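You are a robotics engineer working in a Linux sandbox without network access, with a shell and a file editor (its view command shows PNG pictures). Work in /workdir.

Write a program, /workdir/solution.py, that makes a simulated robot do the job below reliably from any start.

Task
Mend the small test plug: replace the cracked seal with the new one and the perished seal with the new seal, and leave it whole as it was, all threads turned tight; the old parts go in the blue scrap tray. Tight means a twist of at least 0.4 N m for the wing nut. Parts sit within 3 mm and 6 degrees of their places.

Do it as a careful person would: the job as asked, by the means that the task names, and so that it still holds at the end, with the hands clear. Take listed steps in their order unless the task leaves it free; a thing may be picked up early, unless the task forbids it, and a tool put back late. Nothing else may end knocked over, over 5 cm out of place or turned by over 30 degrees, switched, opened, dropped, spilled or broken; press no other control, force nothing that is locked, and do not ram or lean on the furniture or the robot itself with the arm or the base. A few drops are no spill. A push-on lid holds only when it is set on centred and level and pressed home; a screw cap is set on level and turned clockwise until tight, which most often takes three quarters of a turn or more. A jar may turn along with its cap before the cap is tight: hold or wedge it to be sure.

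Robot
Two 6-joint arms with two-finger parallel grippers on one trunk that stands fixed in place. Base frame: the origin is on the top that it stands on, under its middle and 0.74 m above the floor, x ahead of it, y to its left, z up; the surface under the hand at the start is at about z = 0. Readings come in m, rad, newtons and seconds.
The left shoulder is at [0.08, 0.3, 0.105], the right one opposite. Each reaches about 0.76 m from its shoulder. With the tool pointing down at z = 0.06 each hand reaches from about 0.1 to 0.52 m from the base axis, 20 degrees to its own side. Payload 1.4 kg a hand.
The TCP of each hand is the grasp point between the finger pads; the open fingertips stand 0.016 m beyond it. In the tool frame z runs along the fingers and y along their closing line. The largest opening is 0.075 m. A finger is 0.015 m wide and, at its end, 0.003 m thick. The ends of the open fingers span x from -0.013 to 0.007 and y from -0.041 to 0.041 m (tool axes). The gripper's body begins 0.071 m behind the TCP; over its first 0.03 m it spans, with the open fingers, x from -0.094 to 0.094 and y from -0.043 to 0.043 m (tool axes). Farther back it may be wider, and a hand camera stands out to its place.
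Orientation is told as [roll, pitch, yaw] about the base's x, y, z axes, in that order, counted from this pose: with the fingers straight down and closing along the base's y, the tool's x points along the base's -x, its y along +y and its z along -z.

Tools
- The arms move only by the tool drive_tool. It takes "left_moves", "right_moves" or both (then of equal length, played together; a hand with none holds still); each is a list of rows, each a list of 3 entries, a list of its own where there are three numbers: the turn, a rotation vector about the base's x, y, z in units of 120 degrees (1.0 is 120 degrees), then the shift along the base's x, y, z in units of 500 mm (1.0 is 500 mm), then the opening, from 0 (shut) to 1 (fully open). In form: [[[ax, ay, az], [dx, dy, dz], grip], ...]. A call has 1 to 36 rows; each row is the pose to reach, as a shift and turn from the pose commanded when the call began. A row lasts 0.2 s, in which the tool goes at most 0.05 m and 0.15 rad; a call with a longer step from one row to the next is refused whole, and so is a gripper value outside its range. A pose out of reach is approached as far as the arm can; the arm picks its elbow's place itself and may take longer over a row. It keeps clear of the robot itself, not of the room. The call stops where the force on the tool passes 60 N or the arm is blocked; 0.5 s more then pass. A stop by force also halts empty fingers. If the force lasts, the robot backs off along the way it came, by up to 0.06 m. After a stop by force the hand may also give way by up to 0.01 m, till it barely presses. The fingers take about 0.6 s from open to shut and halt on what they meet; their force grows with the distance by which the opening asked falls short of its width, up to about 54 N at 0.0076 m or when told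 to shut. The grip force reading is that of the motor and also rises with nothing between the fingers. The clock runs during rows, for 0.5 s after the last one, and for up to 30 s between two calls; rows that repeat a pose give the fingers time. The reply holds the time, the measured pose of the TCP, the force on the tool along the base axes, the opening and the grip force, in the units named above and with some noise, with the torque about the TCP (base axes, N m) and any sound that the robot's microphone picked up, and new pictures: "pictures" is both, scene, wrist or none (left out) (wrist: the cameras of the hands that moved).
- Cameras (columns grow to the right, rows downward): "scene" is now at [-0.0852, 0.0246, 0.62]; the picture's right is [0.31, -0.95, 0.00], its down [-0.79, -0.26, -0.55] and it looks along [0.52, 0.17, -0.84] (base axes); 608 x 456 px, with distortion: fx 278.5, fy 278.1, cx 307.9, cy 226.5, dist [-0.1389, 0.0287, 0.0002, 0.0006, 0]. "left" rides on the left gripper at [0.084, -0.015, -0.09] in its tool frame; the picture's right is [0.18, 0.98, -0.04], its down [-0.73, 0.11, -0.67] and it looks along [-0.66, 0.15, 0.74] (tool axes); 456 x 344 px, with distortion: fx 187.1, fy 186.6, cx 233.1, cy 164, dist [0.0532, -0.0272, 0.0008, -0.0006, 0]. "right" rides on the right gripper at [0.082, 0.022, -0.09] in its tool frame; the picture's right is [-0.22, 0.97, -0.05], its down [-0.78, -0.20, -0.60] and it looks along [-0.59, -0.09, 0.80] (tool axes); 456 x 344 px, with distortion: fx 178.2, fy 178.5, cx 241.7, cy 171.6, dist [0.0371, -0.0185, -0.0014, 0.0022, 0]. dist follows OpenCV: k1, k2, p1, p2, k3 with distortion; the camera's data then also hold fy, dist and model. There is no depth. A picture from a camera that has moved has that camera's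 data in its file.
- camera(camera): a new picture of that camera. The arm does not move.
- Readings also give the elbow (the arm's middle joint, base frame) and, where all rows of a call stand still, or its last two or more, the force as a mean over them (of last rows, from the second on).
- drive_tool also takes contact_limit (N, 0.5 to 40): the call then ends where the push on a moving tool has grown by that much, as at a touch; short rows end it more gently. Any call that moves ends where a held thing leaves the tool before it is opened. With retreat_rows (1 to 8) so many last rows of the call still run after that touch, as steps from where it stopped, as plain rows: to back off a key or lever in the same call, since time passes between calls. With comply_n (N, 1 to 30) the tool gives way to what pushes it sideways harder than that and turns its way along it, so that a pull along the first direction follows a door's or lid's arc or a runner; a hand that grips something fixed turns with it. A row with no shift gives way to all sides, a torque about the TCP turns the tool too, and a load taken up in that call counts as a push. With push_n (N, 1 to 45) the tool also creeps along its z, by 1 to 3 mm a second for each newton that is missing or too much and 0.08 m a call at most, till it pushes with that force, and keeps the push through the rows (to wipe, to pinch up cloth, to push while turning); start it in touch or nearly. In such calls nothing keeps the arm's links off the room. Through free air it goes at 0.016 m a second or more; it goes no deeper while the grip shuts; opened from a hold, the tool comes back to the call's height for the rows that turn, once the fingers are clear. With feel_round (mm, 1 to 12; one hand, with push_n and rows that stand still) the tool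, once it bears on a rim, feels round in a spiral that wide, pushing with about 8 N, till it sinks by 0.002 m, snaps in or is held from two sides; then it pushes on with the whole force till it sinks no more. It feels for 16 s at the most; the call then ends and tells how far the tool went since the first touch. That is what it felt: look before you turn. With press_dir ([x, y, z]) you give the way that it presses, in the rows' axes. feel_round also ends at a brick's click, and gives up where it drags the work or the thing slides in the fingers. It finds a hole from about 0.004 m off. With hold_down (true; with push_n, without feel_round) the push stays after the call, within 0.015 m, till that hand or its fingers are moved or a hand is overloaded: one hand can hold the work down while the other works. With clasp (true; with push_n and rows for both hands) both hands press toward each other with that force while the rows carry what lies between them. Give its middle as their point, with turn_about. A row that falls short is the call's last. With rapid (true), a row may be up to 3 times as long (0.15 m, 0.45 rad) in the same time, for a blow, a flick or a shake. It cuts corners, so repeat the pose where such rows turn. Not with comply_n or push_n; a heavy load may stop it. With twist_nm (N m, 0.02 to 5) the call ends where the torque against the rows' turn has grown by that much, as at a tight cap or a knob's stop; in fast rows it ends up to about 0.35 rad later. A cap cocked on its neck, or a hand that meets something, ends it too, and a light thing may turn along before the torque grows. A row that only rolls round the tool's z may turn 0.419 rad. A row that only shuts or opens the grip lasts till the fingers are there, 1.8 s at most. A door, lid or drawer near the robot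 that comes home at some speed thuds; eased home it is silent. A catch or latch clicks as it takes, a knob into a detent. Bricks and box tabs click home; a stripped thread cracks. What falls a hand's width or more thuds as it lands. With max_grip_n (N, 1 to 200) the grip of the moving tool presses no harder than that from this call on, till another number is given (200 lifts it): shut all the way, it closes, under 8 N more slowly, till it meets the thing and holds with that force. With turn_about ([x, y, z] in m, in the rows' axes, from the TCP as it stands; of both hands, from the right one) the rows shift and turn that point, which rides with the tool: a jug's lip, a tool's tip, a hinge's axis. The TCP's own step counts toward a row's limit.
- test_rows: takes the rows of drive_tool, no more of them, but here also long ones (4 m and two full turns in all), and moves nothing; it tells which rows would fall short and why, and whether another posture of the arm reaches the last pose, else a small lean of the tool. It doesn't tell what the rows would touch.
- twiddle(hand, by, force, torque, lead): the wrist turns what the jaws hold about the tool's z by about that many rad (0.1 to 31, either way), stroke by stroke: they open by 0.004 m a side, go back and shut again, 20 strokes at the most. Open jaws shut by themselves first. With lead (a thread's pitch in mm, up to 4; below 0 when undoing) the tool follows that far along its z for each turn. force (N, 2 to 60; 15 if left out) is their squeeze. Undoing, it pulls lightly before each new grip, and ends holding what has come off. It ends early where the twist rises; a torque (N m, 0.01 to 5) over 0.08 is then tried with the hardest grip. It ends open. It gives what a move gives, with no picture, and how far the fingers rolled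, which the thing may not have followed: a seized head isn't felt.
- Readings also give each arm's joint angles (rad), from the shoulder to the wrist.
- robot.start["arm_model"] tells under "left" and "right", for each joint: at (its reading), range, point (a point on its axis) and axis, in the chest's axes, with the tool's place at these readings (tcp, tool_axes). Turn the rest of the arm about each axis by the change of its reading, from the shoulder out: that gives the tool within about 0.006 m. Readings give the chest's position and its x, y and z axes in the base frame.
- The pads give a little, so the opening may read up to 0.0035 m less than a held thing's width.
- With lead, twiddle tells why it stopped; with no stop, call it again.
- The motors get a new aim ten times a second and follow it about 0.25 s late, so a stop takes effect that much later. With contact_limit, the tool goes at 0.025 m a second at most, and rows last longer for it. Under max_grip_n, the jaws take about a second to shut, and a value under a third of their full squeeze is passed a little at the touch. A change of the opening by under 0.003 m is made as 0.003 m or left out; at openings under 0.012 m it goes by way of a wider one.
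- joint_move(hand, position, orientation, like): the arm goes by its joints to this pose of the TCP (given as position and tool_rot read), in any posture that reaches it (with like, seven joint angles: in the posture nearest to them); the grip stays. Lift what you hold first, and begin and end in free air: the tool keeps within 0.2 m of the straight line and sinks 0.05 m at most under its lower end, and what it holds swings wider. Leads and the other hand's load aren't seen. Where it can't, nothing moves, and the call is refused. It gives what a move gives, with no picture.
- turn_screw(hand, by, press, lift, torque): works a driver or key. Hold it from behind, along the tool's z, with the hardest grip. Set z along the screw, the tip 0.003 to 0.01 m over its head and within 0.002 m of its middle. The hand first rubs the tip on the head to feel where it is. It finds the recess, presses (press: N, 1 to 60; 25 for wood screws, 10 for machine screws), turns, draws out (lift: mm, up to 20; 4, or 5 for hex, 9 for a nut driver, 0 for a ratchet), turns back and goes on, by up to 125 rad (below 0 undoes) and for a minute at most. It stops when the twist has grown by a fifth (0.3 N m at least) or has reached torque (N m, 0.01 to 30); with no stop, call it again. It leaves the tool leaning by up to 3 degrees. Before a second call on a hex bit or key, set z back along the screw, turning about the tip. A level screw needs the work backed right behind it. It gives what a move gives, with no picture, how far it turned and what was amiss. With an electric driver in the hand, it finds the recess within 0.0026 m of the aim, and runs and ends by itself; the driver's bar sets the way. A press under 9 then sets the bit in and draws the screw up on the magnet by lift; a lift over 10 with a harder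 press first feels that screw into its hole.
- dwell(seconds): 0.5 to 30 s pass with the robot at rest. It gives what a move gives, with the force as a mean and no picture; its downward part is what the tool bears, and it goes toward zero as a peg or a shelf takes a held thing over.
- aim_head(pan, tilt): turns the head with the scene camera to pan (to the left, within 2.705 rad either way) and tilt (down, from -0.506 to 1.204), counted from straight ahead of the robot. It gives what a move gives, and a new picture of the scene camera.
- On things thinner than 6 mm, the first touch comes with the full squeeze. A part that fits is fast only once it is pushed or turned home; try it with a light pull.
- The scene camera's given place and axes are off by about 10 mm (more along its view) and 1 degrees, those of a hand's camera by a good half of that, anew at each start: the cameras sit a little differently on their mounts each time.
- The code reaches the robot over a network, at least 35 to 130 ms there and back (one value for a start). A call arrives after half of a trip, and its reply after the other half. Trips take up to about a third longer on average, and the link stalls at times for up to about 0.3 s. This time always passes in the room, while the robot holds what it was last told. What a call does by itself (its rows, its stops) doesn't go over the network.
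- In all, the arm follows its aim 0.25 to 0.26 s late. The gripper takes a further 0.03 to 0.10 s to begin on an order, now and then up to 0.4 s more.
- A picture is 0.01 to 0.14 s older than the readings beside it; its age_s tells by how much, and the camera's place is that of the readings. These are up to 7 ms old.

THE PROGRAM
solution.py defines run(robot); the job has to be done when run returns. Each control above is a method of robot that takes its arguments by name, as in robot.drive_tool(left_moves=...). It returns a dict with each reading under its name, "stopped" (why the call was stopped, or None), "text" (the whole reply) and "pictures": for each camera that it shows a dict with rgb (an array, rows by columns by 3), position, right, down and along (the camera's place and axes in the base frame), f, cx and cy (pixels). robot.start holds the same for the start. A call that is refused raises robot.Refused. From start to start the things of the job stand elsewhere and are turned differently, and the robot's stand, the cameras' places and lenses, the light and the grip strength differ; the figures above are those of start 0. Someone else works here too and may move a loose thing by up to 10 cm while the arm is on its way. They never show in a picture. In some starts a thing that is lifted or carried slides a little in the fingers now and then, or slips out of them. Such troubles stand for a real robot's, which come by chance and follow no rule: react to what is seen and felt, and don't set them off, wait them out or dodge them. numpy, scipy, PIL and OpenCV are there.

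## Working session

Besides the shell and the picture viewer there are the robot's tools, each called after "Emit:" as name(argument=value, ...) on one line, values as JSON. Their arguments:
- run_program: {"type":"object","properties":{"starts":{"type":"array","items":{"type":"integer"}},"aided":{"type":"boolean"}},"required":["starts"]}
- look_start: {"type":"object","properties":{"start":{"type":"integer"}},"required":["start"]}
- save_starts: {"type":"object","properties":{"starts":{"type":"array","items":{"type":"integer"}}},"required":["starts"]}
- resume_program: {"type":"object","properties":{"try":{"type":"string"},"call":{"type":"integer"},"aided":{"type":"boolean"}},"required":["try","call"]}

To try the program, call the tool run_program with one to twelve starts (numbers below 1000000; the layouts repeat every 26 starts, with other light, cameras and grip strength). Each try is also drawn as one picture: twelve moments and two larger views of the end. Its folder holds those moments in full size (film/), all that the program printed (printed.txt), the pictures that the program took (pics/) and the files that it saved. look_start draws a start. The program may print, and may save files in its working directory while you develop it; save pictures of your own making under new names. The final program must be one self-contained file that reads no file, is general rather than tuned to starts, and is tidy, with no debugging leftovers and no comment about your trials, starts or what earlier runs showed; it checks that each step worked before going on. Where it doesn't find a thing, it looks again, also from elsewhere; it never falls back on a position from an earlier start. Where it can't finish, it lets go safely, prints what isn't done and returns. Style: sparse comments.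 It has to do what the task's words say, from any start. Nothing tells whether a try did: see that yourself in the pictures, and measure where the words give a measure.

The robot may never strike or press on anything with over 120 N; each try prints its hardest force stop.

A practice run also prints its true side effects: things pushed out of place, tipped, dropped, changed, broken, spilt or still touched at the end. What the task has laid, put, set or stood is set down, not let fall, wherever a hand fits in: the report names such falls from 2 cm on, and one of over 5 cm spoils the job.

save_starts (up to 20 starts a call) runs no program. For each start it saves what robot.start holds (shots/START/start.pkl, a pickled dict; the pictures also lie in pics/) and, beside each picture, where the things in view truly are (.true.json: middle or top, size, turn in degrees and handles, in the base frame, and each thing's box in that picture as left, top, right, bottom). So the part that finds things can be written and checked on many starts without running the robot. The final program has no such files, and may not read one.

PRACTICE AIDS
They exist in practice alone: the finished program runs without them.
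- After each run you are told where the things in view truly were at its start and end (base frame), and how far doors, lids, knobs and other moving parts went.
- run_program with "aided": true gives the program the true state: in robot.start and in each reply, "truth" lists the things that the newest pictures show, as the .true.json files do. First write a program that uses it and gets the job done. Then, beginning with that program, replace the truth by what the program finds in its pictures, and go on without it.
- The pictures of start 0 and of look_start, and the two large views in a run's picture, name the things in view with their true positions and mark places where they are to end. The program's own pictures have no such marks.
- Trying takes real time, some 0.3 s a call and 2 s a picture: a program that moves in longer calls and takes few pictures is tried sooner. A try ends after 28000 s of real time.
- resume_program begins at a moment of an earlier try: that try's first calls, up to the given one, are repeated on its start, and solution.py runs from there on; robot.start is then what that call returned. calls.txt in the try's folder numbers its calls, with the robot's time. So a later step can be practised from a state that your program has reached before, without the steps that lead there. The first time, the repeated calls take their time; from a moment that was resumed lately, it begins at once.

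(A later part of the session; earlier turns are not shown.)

View /workdir/view/a.png

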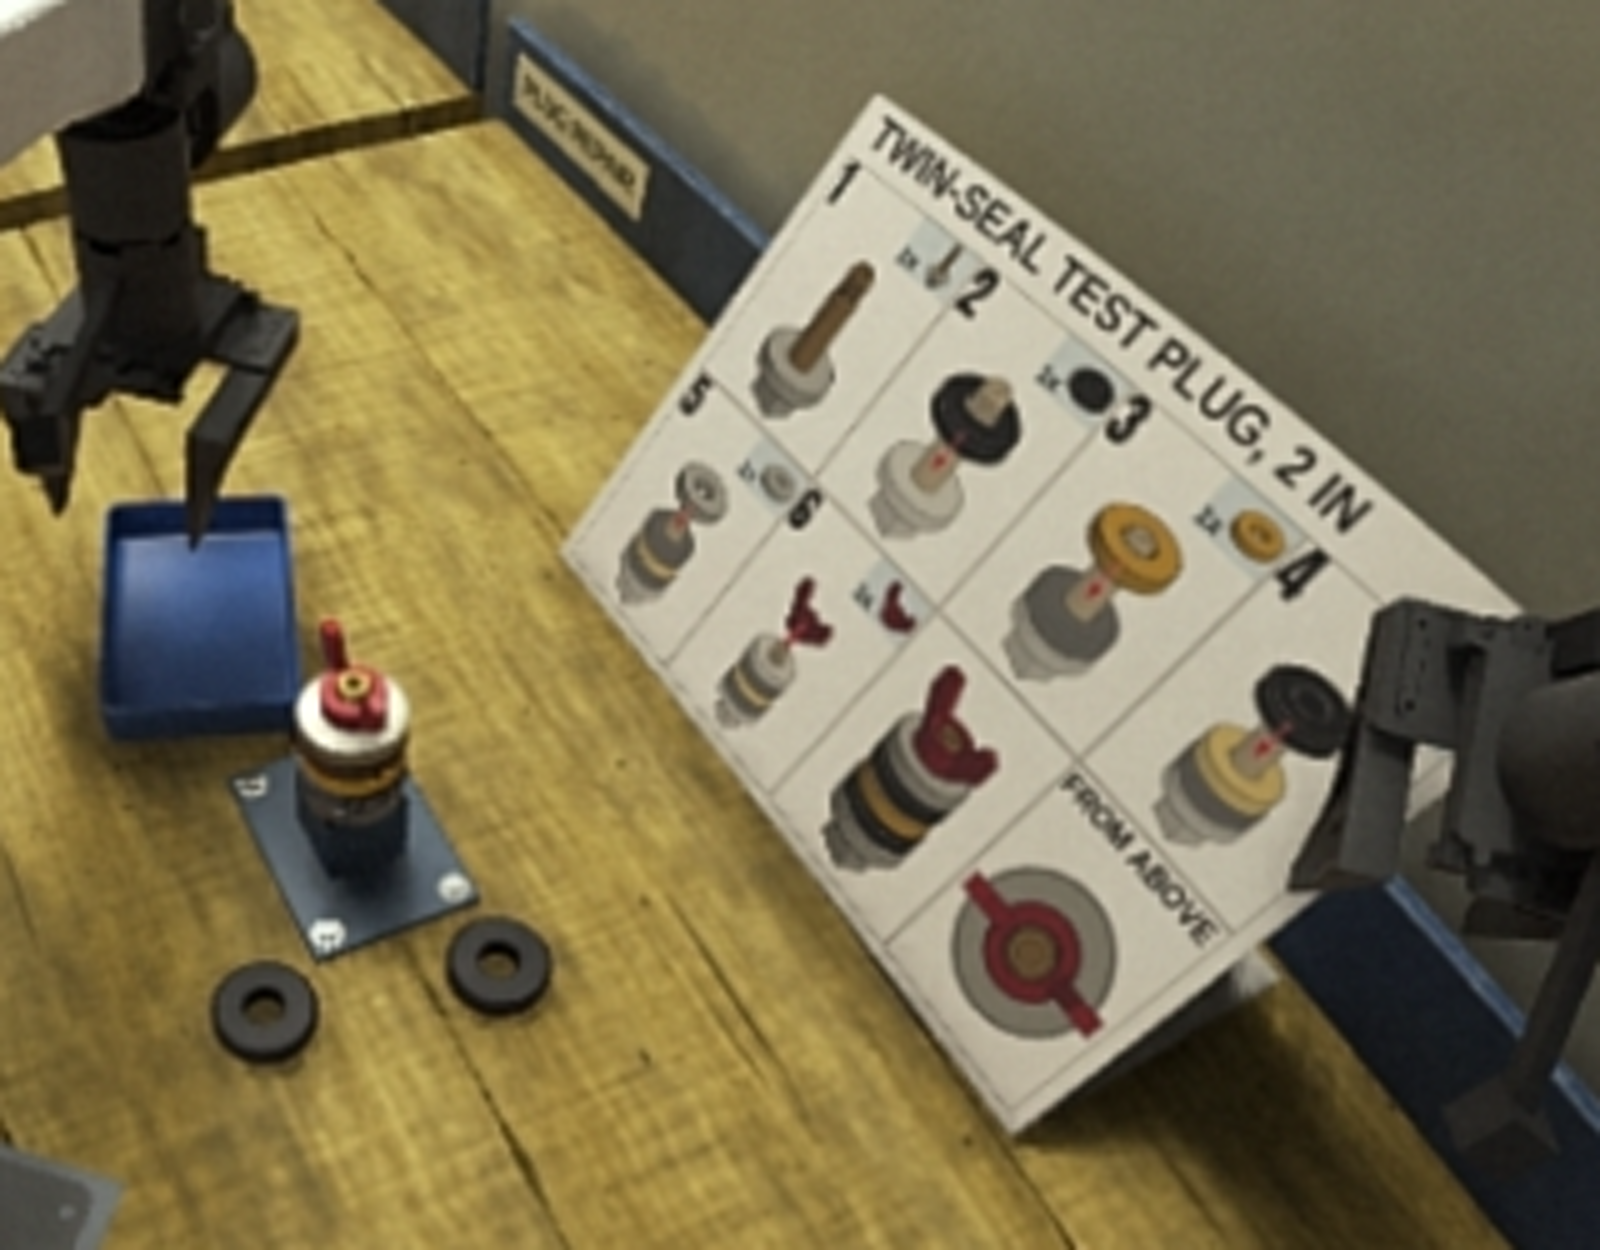

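View /workdir/view/m0.png

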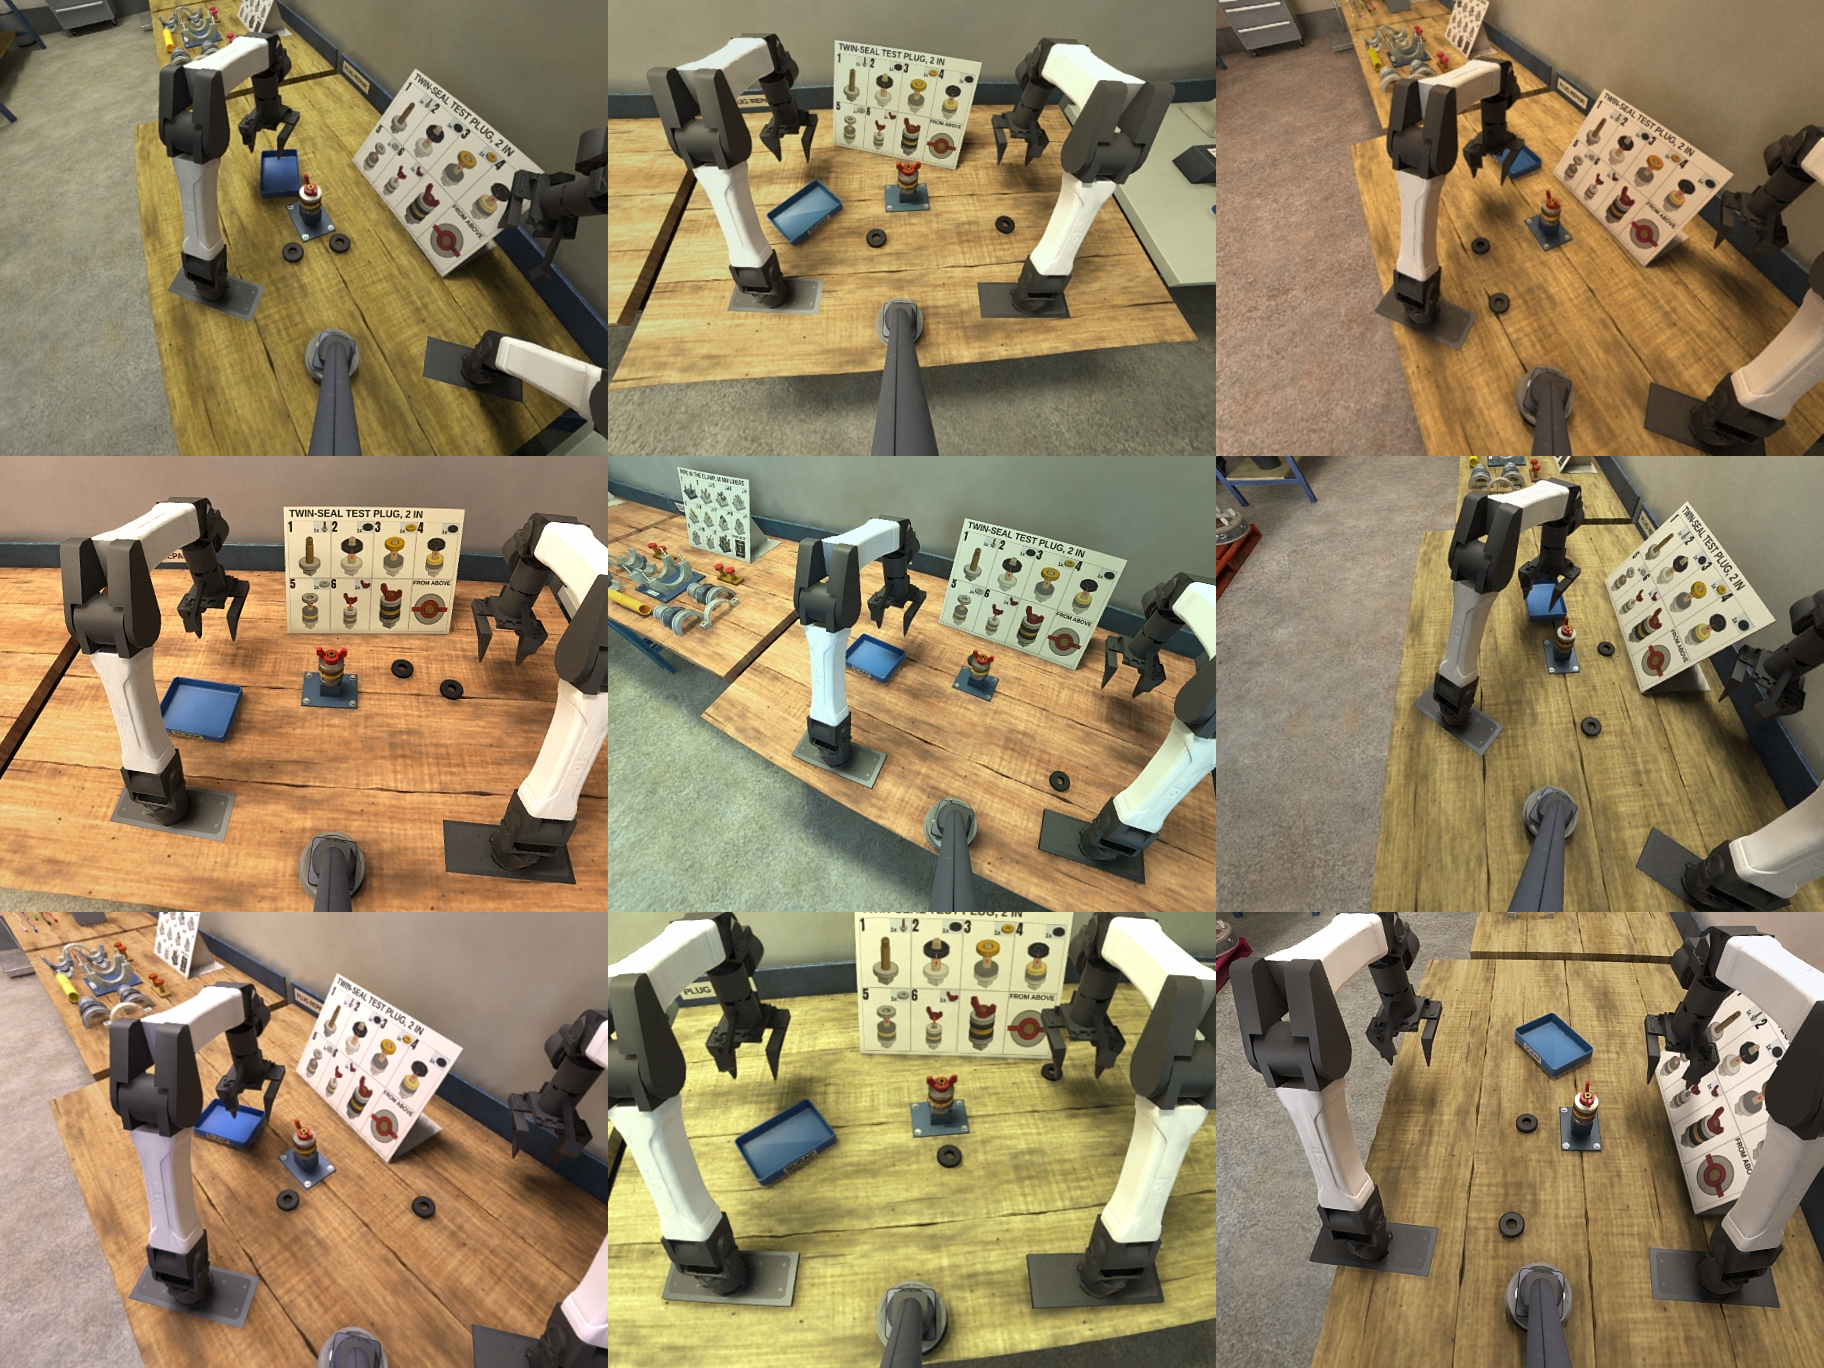

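View /workdir/view/m1.png

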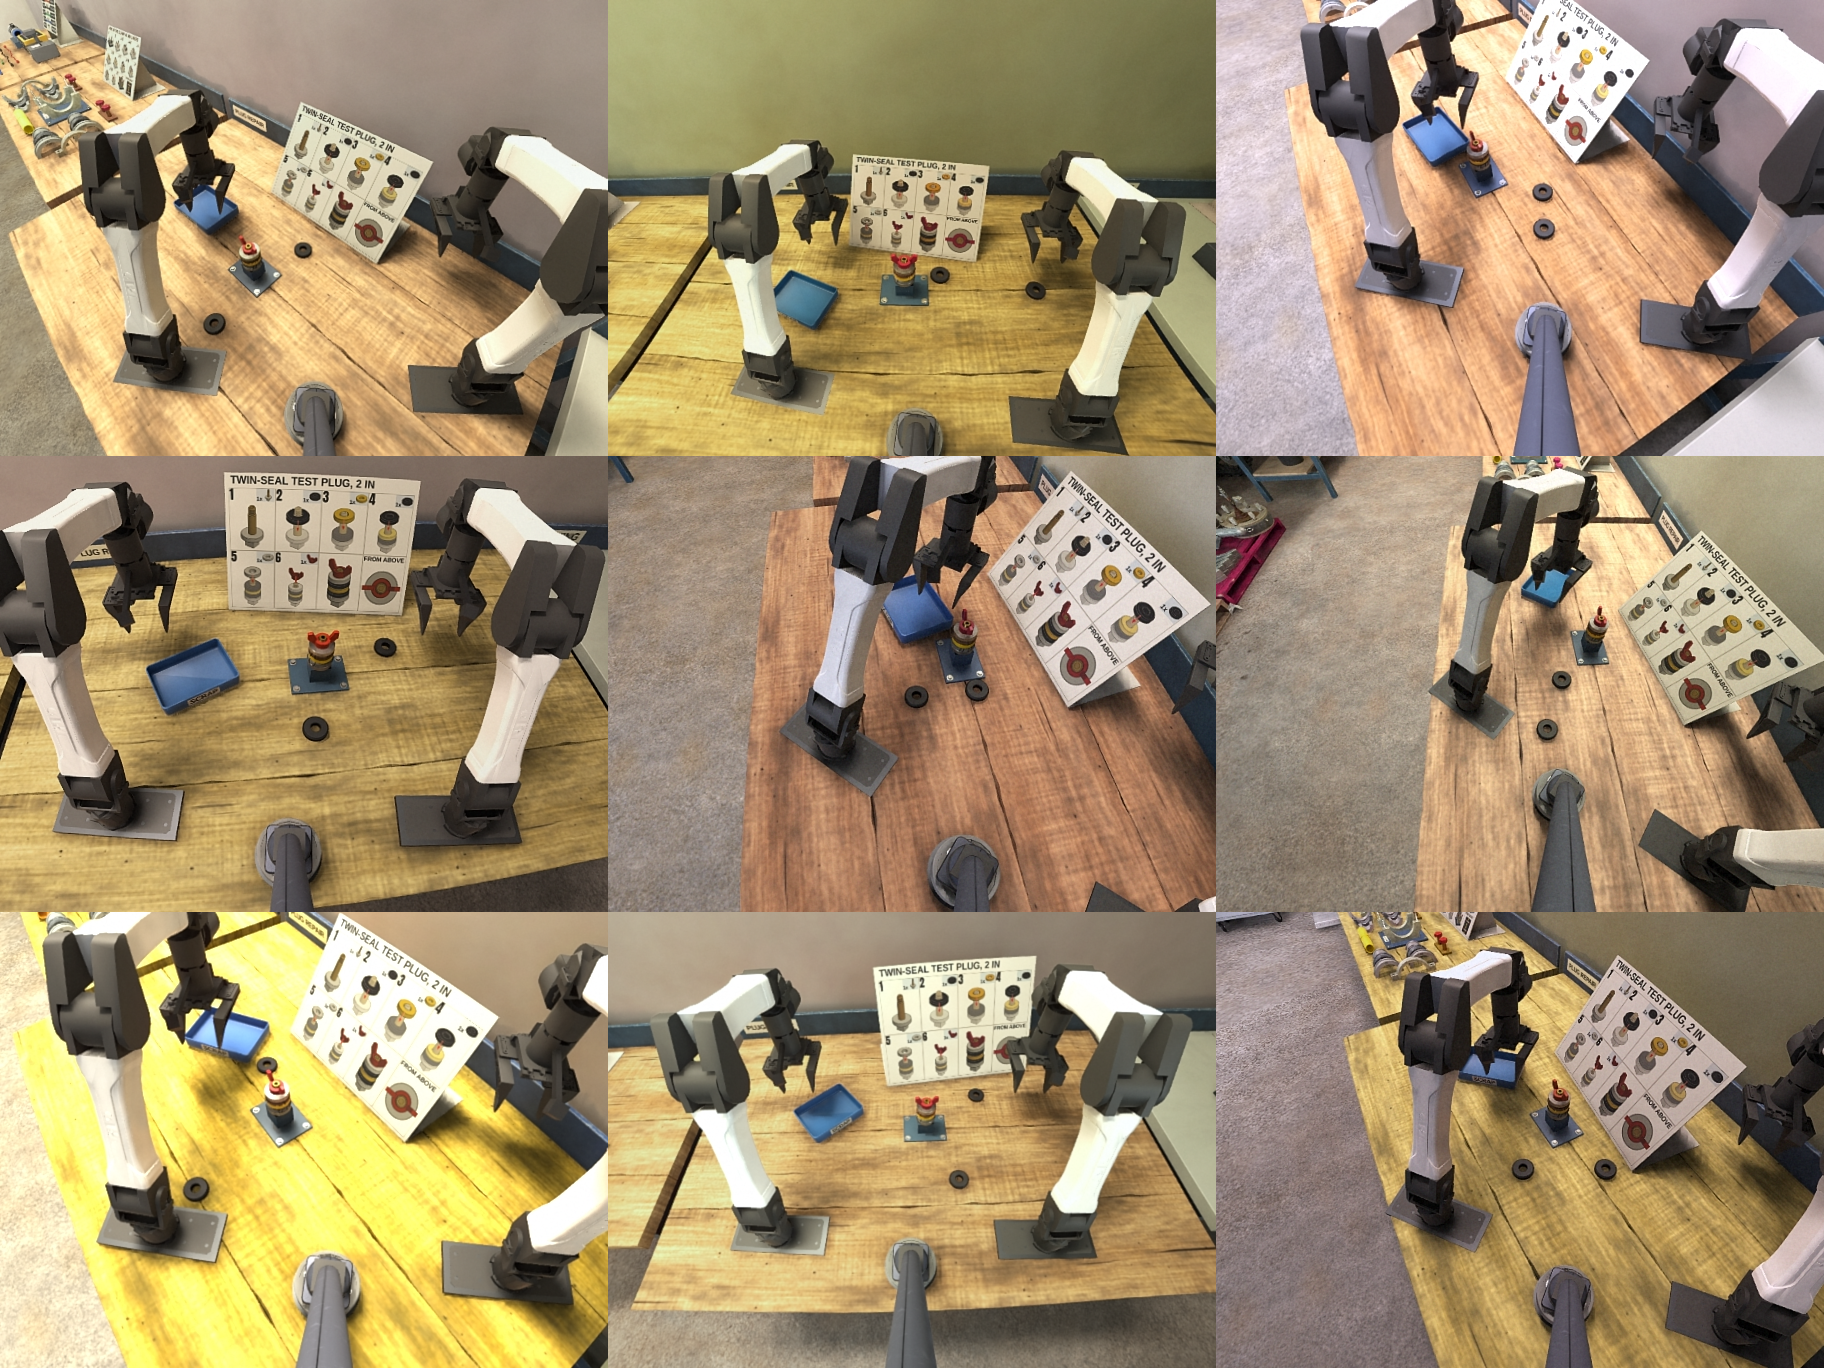

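View /workdir/view/m2.png

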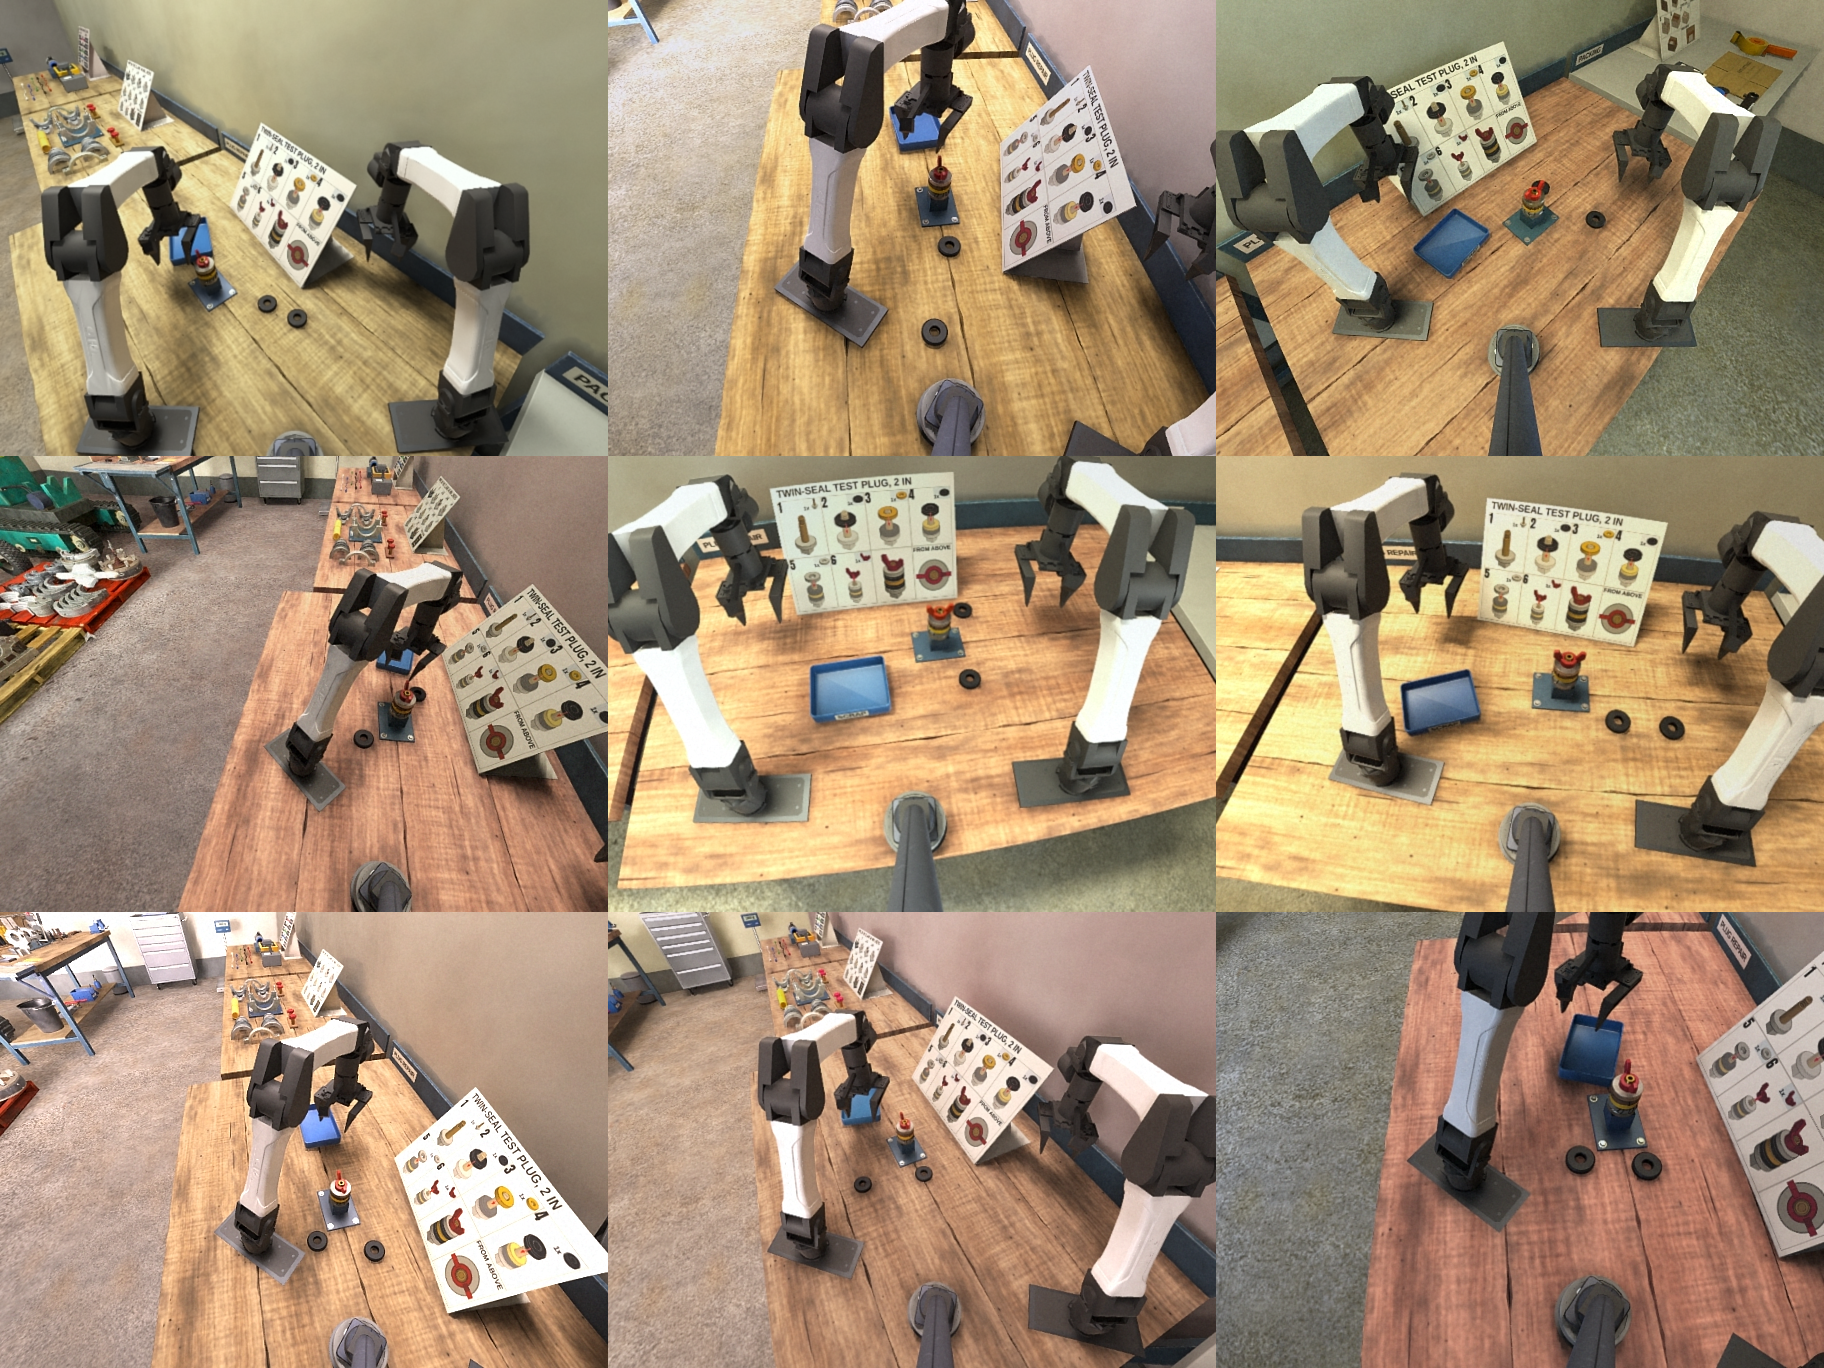

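```bash
cd /workdir; mkdir -p src; cat > tools/kin0.py <<'E'
import pickle,numpy as np
from scipy.spatial.transform import Rotation as Rot
for s in (0,1,2,26):
    st=pickle.load(open(f'shots/{s}/start.pkl','rb'))
    for h in('left','right'):
        m=st['arm_model'][h]
        at=np.array(m['at']);P=np.array(m['point']);A=np.array(m['axis'])
        q=np.array([0,0,0,np.pi/2,np.pi/2,np.pi/2,0])
        R=np.eye(3);t=np.zeros(3);pts=[];ax=[]
        for i in range(7):
            pts.append(R@P[i]+t);ax.append(R@A[i])
            if np.linalg.norm(A[i])<.5: continue
            r=Rot.from_rotvec(A[i]/np.linalg.norm(A[i])*(q[i]-at[i])).as_matrix()
            t=R@(P[i]-r@P[i])+t;R=R@r
        print(s,h,np.round(pts,4).tolist(),np.round(ax,3).tolist(),np.round(R@m['tcp']+t,4),np.round(R@np.array(m['tool_axes']).T,3).tolist(),st['chest position'])
D=np.diag([-1.,1,-1])
for s in range(12):
    st=pickle.load(open(f'shots/{s}/start.pkl','rb'))
    for h in('left','right'):
        R=Rot.from_euler('xyz',st[h+'_tool_rot']).as_matrix()@D;p=st['pictures'][h]
        print(s,h,np.round(R.T@(p['position']-st[h+'_position']),3),np.round(R.T@p['along'],2),np.round(R.T@p['right'],2),p['f'],p['rgb'].shape)
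    print(st['pictures']['scene']['position'],st['pictures']['scene']['f'])
E
python3 tools/kin0.py
```

```text
0 left [[0.06, 0.3, -0.0409], [0.08, 0.2999, 0.0], [0.08, 0.2999, 0.0], [0.08, 0.3, 0.264], [0.325, 0.3, 0.324], [0.3645, 0.3, 0.2499], [0.325, 0.3, 0.2147]] [[0.0, 0.0, -1.0], [0.0, 1.0, 0.0], [0.0, 0.0, 0.0], [0.0, 1.0, -0.0], [0.0, 1.0, -0.0], [1.0, -0.0, -0.0], [-0.0, -0.0, 1.0]] [0.281  0.3    0.0837] [[-1.0, -0.0, 0.0], [-0.0, 1.0, 0.0], [-0.0, -0.0, -1.0]] [-0.0002, 0.0001, 0.105]
0 right [[0.06, -0.3, -0.0409], [0.08, -0.3, 0.0], [0.08, -0.3, 0.0], [0.08, -0.3, 0.264], [0.325, -0.3, 0.324], [0.3645, -0.3, 0.2501], [0.325, -0.3, 0.2147]] [[0.0, 0.0, 1.0], [-0.0, 1.0, 0.0], [0.0, 0.0, 0.0], [-0.0, 1.0, 0.0], [-0.0, 1.0, -0.0], [-1.0, -0.0, -0.0], [0.0, -0.0, -1.0]] [ 0.281  -0.3     0.0837] [[-1.0, 0.0, 0.0], [0.0, 1.0, -0.0], [-0.0, -0.0, -1.0]] [-0.0002, 0.0001, 0.105]
1 left [[0.06, 0.3, -0.0409], [0.08, 0.3, 0.0], [0.08, 0.3, 0.0], [0.08, 0.2999, 0.264], [0.325, 0.3, 0.324], [0.3645, 0.3, 0.25], [0.325, 0.3, 0.2147]] [[0.0, 0.0, -1.0], [0.0, 1.0, 0.0], [0.0, 0.0, 0.0], [0.0, 1.0, 0.0], [0.0, 1.0, 0.0], [1.0, -0.0, -0.0], [0.0, 0.0, 1.0]] [0.2809 0.3    0.0837] [[-1.0, 0.0, -0.0], [0.0, 1.0, -0.0], [0.0, -0.0, -1.0]] [-0.0002, -0.0, 0.105]
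1 right [[0.06, -0.3, -0.0409], [0.08, -0.3, 0.0], [0.08, -0.3, 0.0], [0.08, -0.3, 0.264], [0.325, -0.3, 0.324], [0.3644, -0.3, 0.25], [0.3249, -0.3, 0.2147]] [[0.0, 0.0, 1.0], [-0.0, 1.0, 0.0], [0.0, 0.0, 0.0], [-0.0, 1.0, -0.0], [-0.0, 1.0, 0.0], [-1.0, -0.0, -0.0], [0.0, 0.0, -1.0]] [ 0.281  -0.3     0.0837] [[-1.0, 0.0, 0.0], [0.0, 1.0, 0.0], [-0.0, 0.0, -1.0]] [-0.0002, -0.0, 0.105]
2 left [[0.06, 0.3, -0.0409], [0.08, 0.3, 0.0], [0.08, 0.3, 0.0], [0.08, 0.3, 0.264], [0.3249, 0.3, 0.3241], [0.3645, 0.3, 0.2501], [0.325, 0.3, 0.2148]] [[0.0, 0.0, -1.0], [0.0, 1.0, 0.0], [0.0, 0.0, 0.0], [0.0, 1.0, 0.0], [0.0, 1.0, 0.0], [1.0, -0.0, -0.0], [0.0, -0.0, 1.0]] [0.2809 0.3    0.0837] [[-1.0, 0.0, -0.0], [0.0, 1.0, 0.0], [0.0, 0.0, -1.0]] [-0.0001, 0.0001, 0.105]
2 right [[0.06, -0.3, -0.0409], [0.08, -0.3, 0.0], [0.08, -0.3, 0.0], [0.08, -0.3, 0.2641], [0.325, -0.3, 0.3241], [0.3644, -0.3, 0.25], [0.325, -0.3, 0.2148]] [[0.0, 0.0, 1.0], [-0.0, 1.0, 0.0], [0.0, 0.0, 0.0], [-0.0, 1.0, -0.0], [-0.0, 1.0, -0.0], [-1.0, -0.0, 0.0], [0.0, -0.0, -1.0]] [ 0.281  -0.3     0.0838] [[-1.0, 0.0, 0.0], [-0.0, 1.0, -0.0], [0.0, 0.0, -1.0]] [-0.0001, 0.0001, 0.105]
26 left [[0.06, 0.3, -0.0409], [0.08, 0.2999, 0.0], [0.08, 0.2999, 0.0], [0.08, 0.3, 0.2641], [0.325, 0.3, 0.3241], [0.3645, 0.2999, 0.25], [0.3249, 0.3, 0.2147]] [[0.0, 0.0, -1.0], [0.0, 1.0, 0.0], [0.0, 0.0, 0.0], [0.0, 1.0, -0.0], [0.0, 1.0, -0.0], [1.0, -0.0, -0.0], [0.0, -0.0, 1.0]] [0.2809 0.2999 0.0838] [[-1.0, 0.0, -0.0], [0.0, 1.0, 0.0], [0.0, -0.0, -1.0]] [-0.0002, 0.0001, 0.105]
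26 right [[0.06, -0.3, -0.0409], [0.08, -0.2999, 0.0], [0.08, -0.2999, 0.0], [0.08, -0.3, 0.264], [0.325, -0.3, 0.3241], [0.3645, -0.3, 0.25], [0.325, -0.3, 0.2148]] [[0.0, 0.0, 1.0], [0.0, 1.0, 0.0], [0.0, 0.0, 0.0], [0.0, 1.0, 0.0], [0.0, 1.0, 0.0], [-1.0, 0.0, 0.0], [-0.0, 0.0, -1.0]] [ 0.281  -0.3     0.0837] [[-1.0, 0.0, -0.0], [0.0, 1.0, 0.0], [0.0, 0.0, -1.0]] [-0.0002, 0.0001, 0.105]
0 left [ 0.083 -0.015 -0.091] [-0.66  0.15  0.74] [ 0.18  0.98 -0.04] 187.1 (344, 456, 3)
0 right [ 0.083  0.022 -0.091] [-0.59 -0.09  0.8 ] [-0.22  0.97 -0.05] 178.2 (344, 456, 3)
[-0.0852  0.0246  0.62  ] 278.5
1 left [ 0.077 -0.009 -0.092] [-0.62  0.2   0.76] [ 0.21  0.97 -0.08] 170.9 (344, 456, 3)
1 right [ 0.083  0.021 -0.089] [-0.64 -0.08  0.76] [-0.2   0.98 -0.07] 152.7 (344, 456, 3)
[-0.0867  0.0008  0.6147] 253.2
2 left [ 0.078 -0.016 -0.088] [-0.64  0.18  0.74] [ 0.23  0.97 -0.03] 165.7 (344, 456, 3)
2 right [ 0.081  0.023 -0.094] [-0.6  -0.06  0.79] [-0.11  0.99 -0.  ] 146.7 (344, 456, 3)
[-0.082   0.0324  0.6268] 287.3
3 left [ 0.076 -0.017 -0.091] [-0.63  0.1   0.77] [ 0.11  0.99 -0.04] 147.8 (344, 456, 3)
3 right [ 0.08   0.021 -0.093] [-0.68 -0.08  0.73] [-0.11  0.99 -0.  ] 182.8 (344, 456, 3)
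[-0.0759  0.0117  0.6273] 344.7
4 left [ 0.08  -0.019 -0.088] [-0.67  0.16  0.72] [ 0.18  0.98 -0.05] 138.1 (344, 456, 3)
4 right [ 0.075  0.014 -0.089] [-0.7  -0.09  0.71] [-0.22  0.97 -0.1 ] 164.8 (344, 456, 3)
[-0.0858  0.0276  0.6205] 277.1
5 left [ 0.082 -0.011 -0.092] [-0.64  0.1   0.76] [0.25 0.97 0.07] 169.4 (344, 456, 3)
5 right [ 0.083  0.013 -0.092] [-0.68 -0.1   0.73] [-0.24  0.97 -0.09] 158.0 (344, 456, 3)
[-0.0988  0.0443  0.6167] 284.5
6 left [ 0.083 -0.013 -0.091] [-0.58  0.18  0.79] [ 0.17  0.98 -0.1 ] 135.0 (344, 456, 3)
6 right [ 0.083  0.014 -0.088] [-0.66 -0.13  0.74] [-0.18  0.98  0.01] 151.2 (344, 456, 3)
[-0.0732  0.0193  0.6326] 326.7
7 left [ 0.083 -0.023 -0.091] [-0.63  0.08  0.77] [0.14 0.99 0.  ] 148.8 (344, 456, 3)
7 right [ 0.08   0.019 -0.094] [-0.6  -0.13  0.79] [-0.19  0.98  0.02] 135.9 (344, 456, 3)
[-0.0827 -0.0007  0.6184] 384.8
8 left [ 0.08  -0.013 -0.092] [-0.66  0.15  0.74] [0.23 0.97 0.01] 178.6 (344, 456, 3)
8 right [ 0.078  0.019 -0.092] [-0.67 -0.12  0.73] [-0.26  0.96 -0.08] 164.9 (344, 456, 3)
[-0.082   0.0075  0.6197] 348.8
9 left [ 0.075 -0.016 -0.091] [-0.7   0.09  0.71] [ 0.09  1.   -0.03] 169.0 (344, 456, 3)
9 right [ 0.083  0.022 -0.092] [-0.65 -0.07  0.76] [-0.14  0.99 -0.03] 171.7 (344, 456, 3)
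[-0.0732  0.0058  0.6299] 287.6
10 left [ 0.083 -0.017 -0.092] [-0.7   0.15  0.7 ] [ 0.16  0.99 -0.04] 164.3 (344, 456, 3)
10 right [ 0.083  0.019 -0.091] [-0.58 -0.12  0.8 ] [-0.25  0.97 -0.04] 174.9 (344, 456, 3)
[-0.067   0.0149  0.6411] 277.9
11 left [ 0.078 -0.015 -0.092] [-0.6   0.08  0.8 ] [0.23 0.97 0.07] 142.5 (344, 456, 3)
11 right [ 0.088  0.013 -0.094] [-0.65 -0.2   0.74] [-0.21  0.97  0.08] 176.0 (344, 456, 3)
[-0.0881  0.0114  0.6141] 303.9
```

```bash
cd /workdir; cat > src/base0.py <<'E'
import pickle, time
import numpy as np, cv2
from scipy.spatial.transform import Rotation as Rot
np.set_printoptions(precision=4, suppress=True, linewidth=200)
DOWN = np.diag([-1., 1, -1])
def rotv(v): return Rot.from_rotvec(np.asarray(v, float)).as_matrix()
def logr(R): return Rot.from_matrix(R).as_rotvec()
def rz(a): return rotv([0, 0, a])

class Bot:
    def __init__(s, robot):
        s.r = robot; s.last = robot.start; s.f = open('log.pkl', 'wb'); s.n = 0
        pickle.dump(('start', {}, robot.start, ''), s.f)
    def call(s, name, tag='', **kw):
        out = getattr(s.r, name)(**kw); s.n += 1
        pickle.dump((name, kw, out, tag), s.f); s.f.flush()
        if 'left_position' in out: s.last = out
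        return out
    def pose(s, h):
        return np.array(s.last[h + '_position']), Rot.from_euler('xyz', s.last[h + '_tool_rot']).as_matrix() @ DOWN
    def show(s, h, tag=''):
        o = s.last
        print(s.n, tag, 't', o['t'], o[h + '_position'], o[h + '_tool_rot'], 'F', o[h + '_ft_force'], 'T', o[h + '_torque'], 'gap', o[h + '_finger_gap'], o[h + '_finger_force'], 'q', o[h + '_joint angles'], o['stopped'])
    def rel(s, h, d=(0, 0, 0), w=(0, 0, 0), g=1., step=.03, wstep=.12, hold=0, pictures='none', tag='', **kw):
        d = np.array(d, float); w = np.array(w, float)
        n = max(1, int(np.ceil(max(np.linalg.norm(d) / step, np.linalg.norm(w) / wstep))))
        rows = [[(w * min(1, i / n) / np.radians(120)).tolist(), (d * min(1, i / n) / .5).tolist(), g] for i in range(1, n + 1 + hold)]
        o = s.call('drive_tool', tag=tag, **{h + '_moves': rows}, pictures=pictures, **kw)
        s.show(h, tag)
        return o
    def go(s, h, p, R, g=1., **kw):
        p0, R0 = s.pose(h)
        return s.rel(h, np.array(p) - p0, logr(R @ R0.T), g, **kw)
def thing(o, name):
    T = o['truth']; T = T['things'] if isinstance(T, dict) else T
    return [t for t in T if t['name'] == name]
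E
cat > src/e1.py <<'E'
def run(robot):
    b = Bot(robot); h = 'left'
    print(robot.start['truth']); print([a for a in dir(robot) if not a.startswith('_')])
    c = np.array(thing(robot.start, 'wing nut')[0]['centre'])
    az = np.arctan2(c[1] - .3, c[0] - .06)
    p, R = b.pose(h)
    b.go(h, [.33, .3, .19], rotv([0, -.25, 0]) @ DOWN, pictures='both')
    print(b.last['text'])
    for g in (.75, .5, .25, 0, 1):
        b.rel(h, g=g, pictures='wrist', tag='grip')
    for roll in (0, .8, 1.57, 0, -.8, -1.57):
        R = rz(az) @ rotv([0, -.15, 0]) @ rz(roll) @ DOWN
        tp = [c[0], c[1], .185]
        b.go(h, tp, R)
        b.go(h, tp, R, pictures='both', tag='view')
    print(b.last['text'])
    R = rz(az) @ rotv([0, -.15, 0]) @ DOWN
    b.go(h, tp, R)
    u = np.array([np.cos(az), np.sin(az), 0])
    b.go(h, np.array(tp) - .07 * u, R, pictures='both')
    for z in (.13, .09):
        b.go(h, np.array([c[0], c[1], z]) - .07 * u, rz(az) @ rotv([0, -.4, 0]) @ DOWN, pictures='both')
E
cat src/base0.py src/e1.py > solution.py
```

```text
(no output)
```

Emit:
run_program(starts=[0], aided=true)

```text
start 0: the program ran to its end; ended at 33 s after 22 calls; force stops 0; side effects: none; picture: runs/003_start0/film.png
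truly, at the start (base frame, m): new seal middle [0.264, 0.053, 0.007]; yellow spacer middle [0.318, 0.148, 0.082], turned -139.0 degrees; new seal middle [0.204, 0.156, 0.007]; pressure plate middle [0.318, 0.148, 0.105], turned -139.0 degrees; wing nut middle [0.318, 0.148, 0.127], turned -139.0 degrees; cracked seal middle [0.318, 0.148, 0.07]; perished seal middle [0.318, 0.148, 0.093]; blue scrap tray inside top [0.436, 0.279, 0.004], turned -158.0 degrees; blue scrap tray middle [0.436, 0.279, 0.016], turned -158.0 degrees; test plug body middle [0.318, 0.148, 0.081], turned -139.0 degrees; leaflet middle [0.475, -0.131, 0.137], turned -136.0 degrees
truly, at the end (base frame, m): new seal middle [0.264, 0.053, 0.007]; yellow spacer middle [0.318, 0.148, 0.082], turned -139.0 degrees; new seal middle [0.204, 0.156, 0.007]; pressure plate middle [0.318, 0.148, 0.105], turned -139.0 degrees; wing nut middle [0.318, 0.148, 0.127], turned -139.0 degrees; cracked seal middle [0.318, 0.148, 0.07]; perished seal middle [0.318, 0.148, 0.093]; blue scrap tray inside top [0.436, 0.279, 0.004], turned -158.0 degrees; test plug body middle [0.318, 0.148, 0.081], turned -139.0 degrees; blue scrap tray middle [0.436, 0.279, 0.016], turned -158.0 degrees; leaflet middle [0.475, -0.131, 0.137], turned -136.0 degrees
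 0.1487, 0.1849] [-0.005, -0.154, -0.522] F [-2.7, 1.2, -2.3] T [-0.05, -0.03, 0.03] gap 0.0749 0.0 q [0.527, 0.157, 0.0, 1.4, 1.429, 1.567, 0.007] None
14 view t 20.0 [0.3181, 0.1483, 0.1853] [-0.005, -0.154, -0.532] F [-1.1, 0.6, -0.3] T [0.0, -0.03, 0.0] gap 0.0749 0.1 q [0.529, 0.159, 0.0, 1.396, 1.433, 1.566, -0.003] None
15  t 22.0 [0.3186, 0.1472, 0.184] [0.112, -0.094, -1.34] F [1.6, 0.4, 0.5] T [0.0, 0.01, 0.02] gap 0.0749 0.0 q [0.642, 0.122, 0.0, 1.452, 1.422, 1.597, -0.695] None
16 view t 22.9 [0.3181, 0.1488, 0.1845] [0.108, -0.101, -1.34] F [0.7, -0.5, 0.6] T [0.06, 0.01, 0.0] gap 0.0749 0.1 q [0.634, 0.117, 0.0, 1.456, 1.422, 1.588, -0.703] None
17  t 25.0 [0.3181, 0.1494, 0.1854] [0.148, -0.005, -2.101] F [1.0, -1.7, 1.9] T [0.03, -0.02, 0.03] gap 0.0749 0.1 q [0.684, 0.002, 0.0, 1.593, 1.4, 1.588, -1.419] None
18 view t 25.8 [0.3174, 0.148, 0.1854] [0.148, -0.005, -2.105] F [0.2, 0.4, -0.1] T [0.01, 0.0, -0.02] gap 0.0749 0.0 q [0.689, 0.002, 0.0, 1.592, 1.4, 1.588, -1.417] None
t: 25.8
left_position: [0.3174, 0.148, 0.1854]
left_tool_rot: [0.148, -0.005, -2.105]
left_ft_force: [0.2, 0.4, -0.1]
left_torque: [0.01, 0.0, -0.02]
left_finger_gap: 0.0749
left_finger_force: 0.0
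left_joint angles: [0.689, 0.002, 0.0, 1.592, 1.4, 1.588, -1.417]
left_elbow: [0.0759, 0.287, 0.3692]
right_position: [0.3045, -0.2962, 0.1766]
right_tool_rot: [0.01, -0.475, -0.007]
right_ft_force: [0.0, 0.3, 0.8]
right_torque: [-0.01, -0.01, 0.0]
right_finger_gap: 0.0749
right_finger_force: 0.0
right_joint angles: [0.01, -0.354, 0.0, 1.934, 1.087, 1.569, 0.017]
right_elbow: [-0.012, -0.301, 0.3532]
left joints allow a turn about the tool's z of: [0.524, -3.665]
chest position: [-0.0002, 0.0001, 0.105]
chest axes: [[1.0, 0.0, 0.0], [0.0, 1.0, 0.0], [0.0, 0.0, 1.0]]
head pan, tilt: [0.318, 0.988]
19  t 29.3 [0.3187, 0.1474, 0.1851] [0.012, -0.149, -0.541] F [-1.1, 1.0, -1.7] T [-0.02, -0.04, -0.03] gap 0.0749 0.0 q [0.539, 0.169, 0.0, 1.386, 1.438, 1.583, -0.002] None
20  t 30.5 [0.2594, 0.1834, 0.1856] [-0.002, -0.15, -0.534] F [1.3, -1.3, 1.6] T [-0.02, -0.05, 0.0] gap 0.0749 0.1 q [0.529, -0.098, 0.0, 1.66, 1.429, 1.567, -0.005] None
21  t 31.8 [0.256, 0.1837, 0.1296] [-0.007, -0.396, -0.524] F [0.9, 0.2, 2.2] T [0.03, 0.03, 0.01] gap 0.0749 0.1 q [0.531, -0.374, 0.0, 2.115, 1.004, 1.566, 0.007] None
22  t 33.0 [0.2571, 0.1829, 0.0918] [0.002, -0.403, -0.534] F [-0.8, 1.2, -0.6] T [0.02, 0.04, 0.0] gap 0.0749 0.1 q [0.538, -0.372, 0.0, 2.265, 0.845, 1.574, 0.005] None
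```

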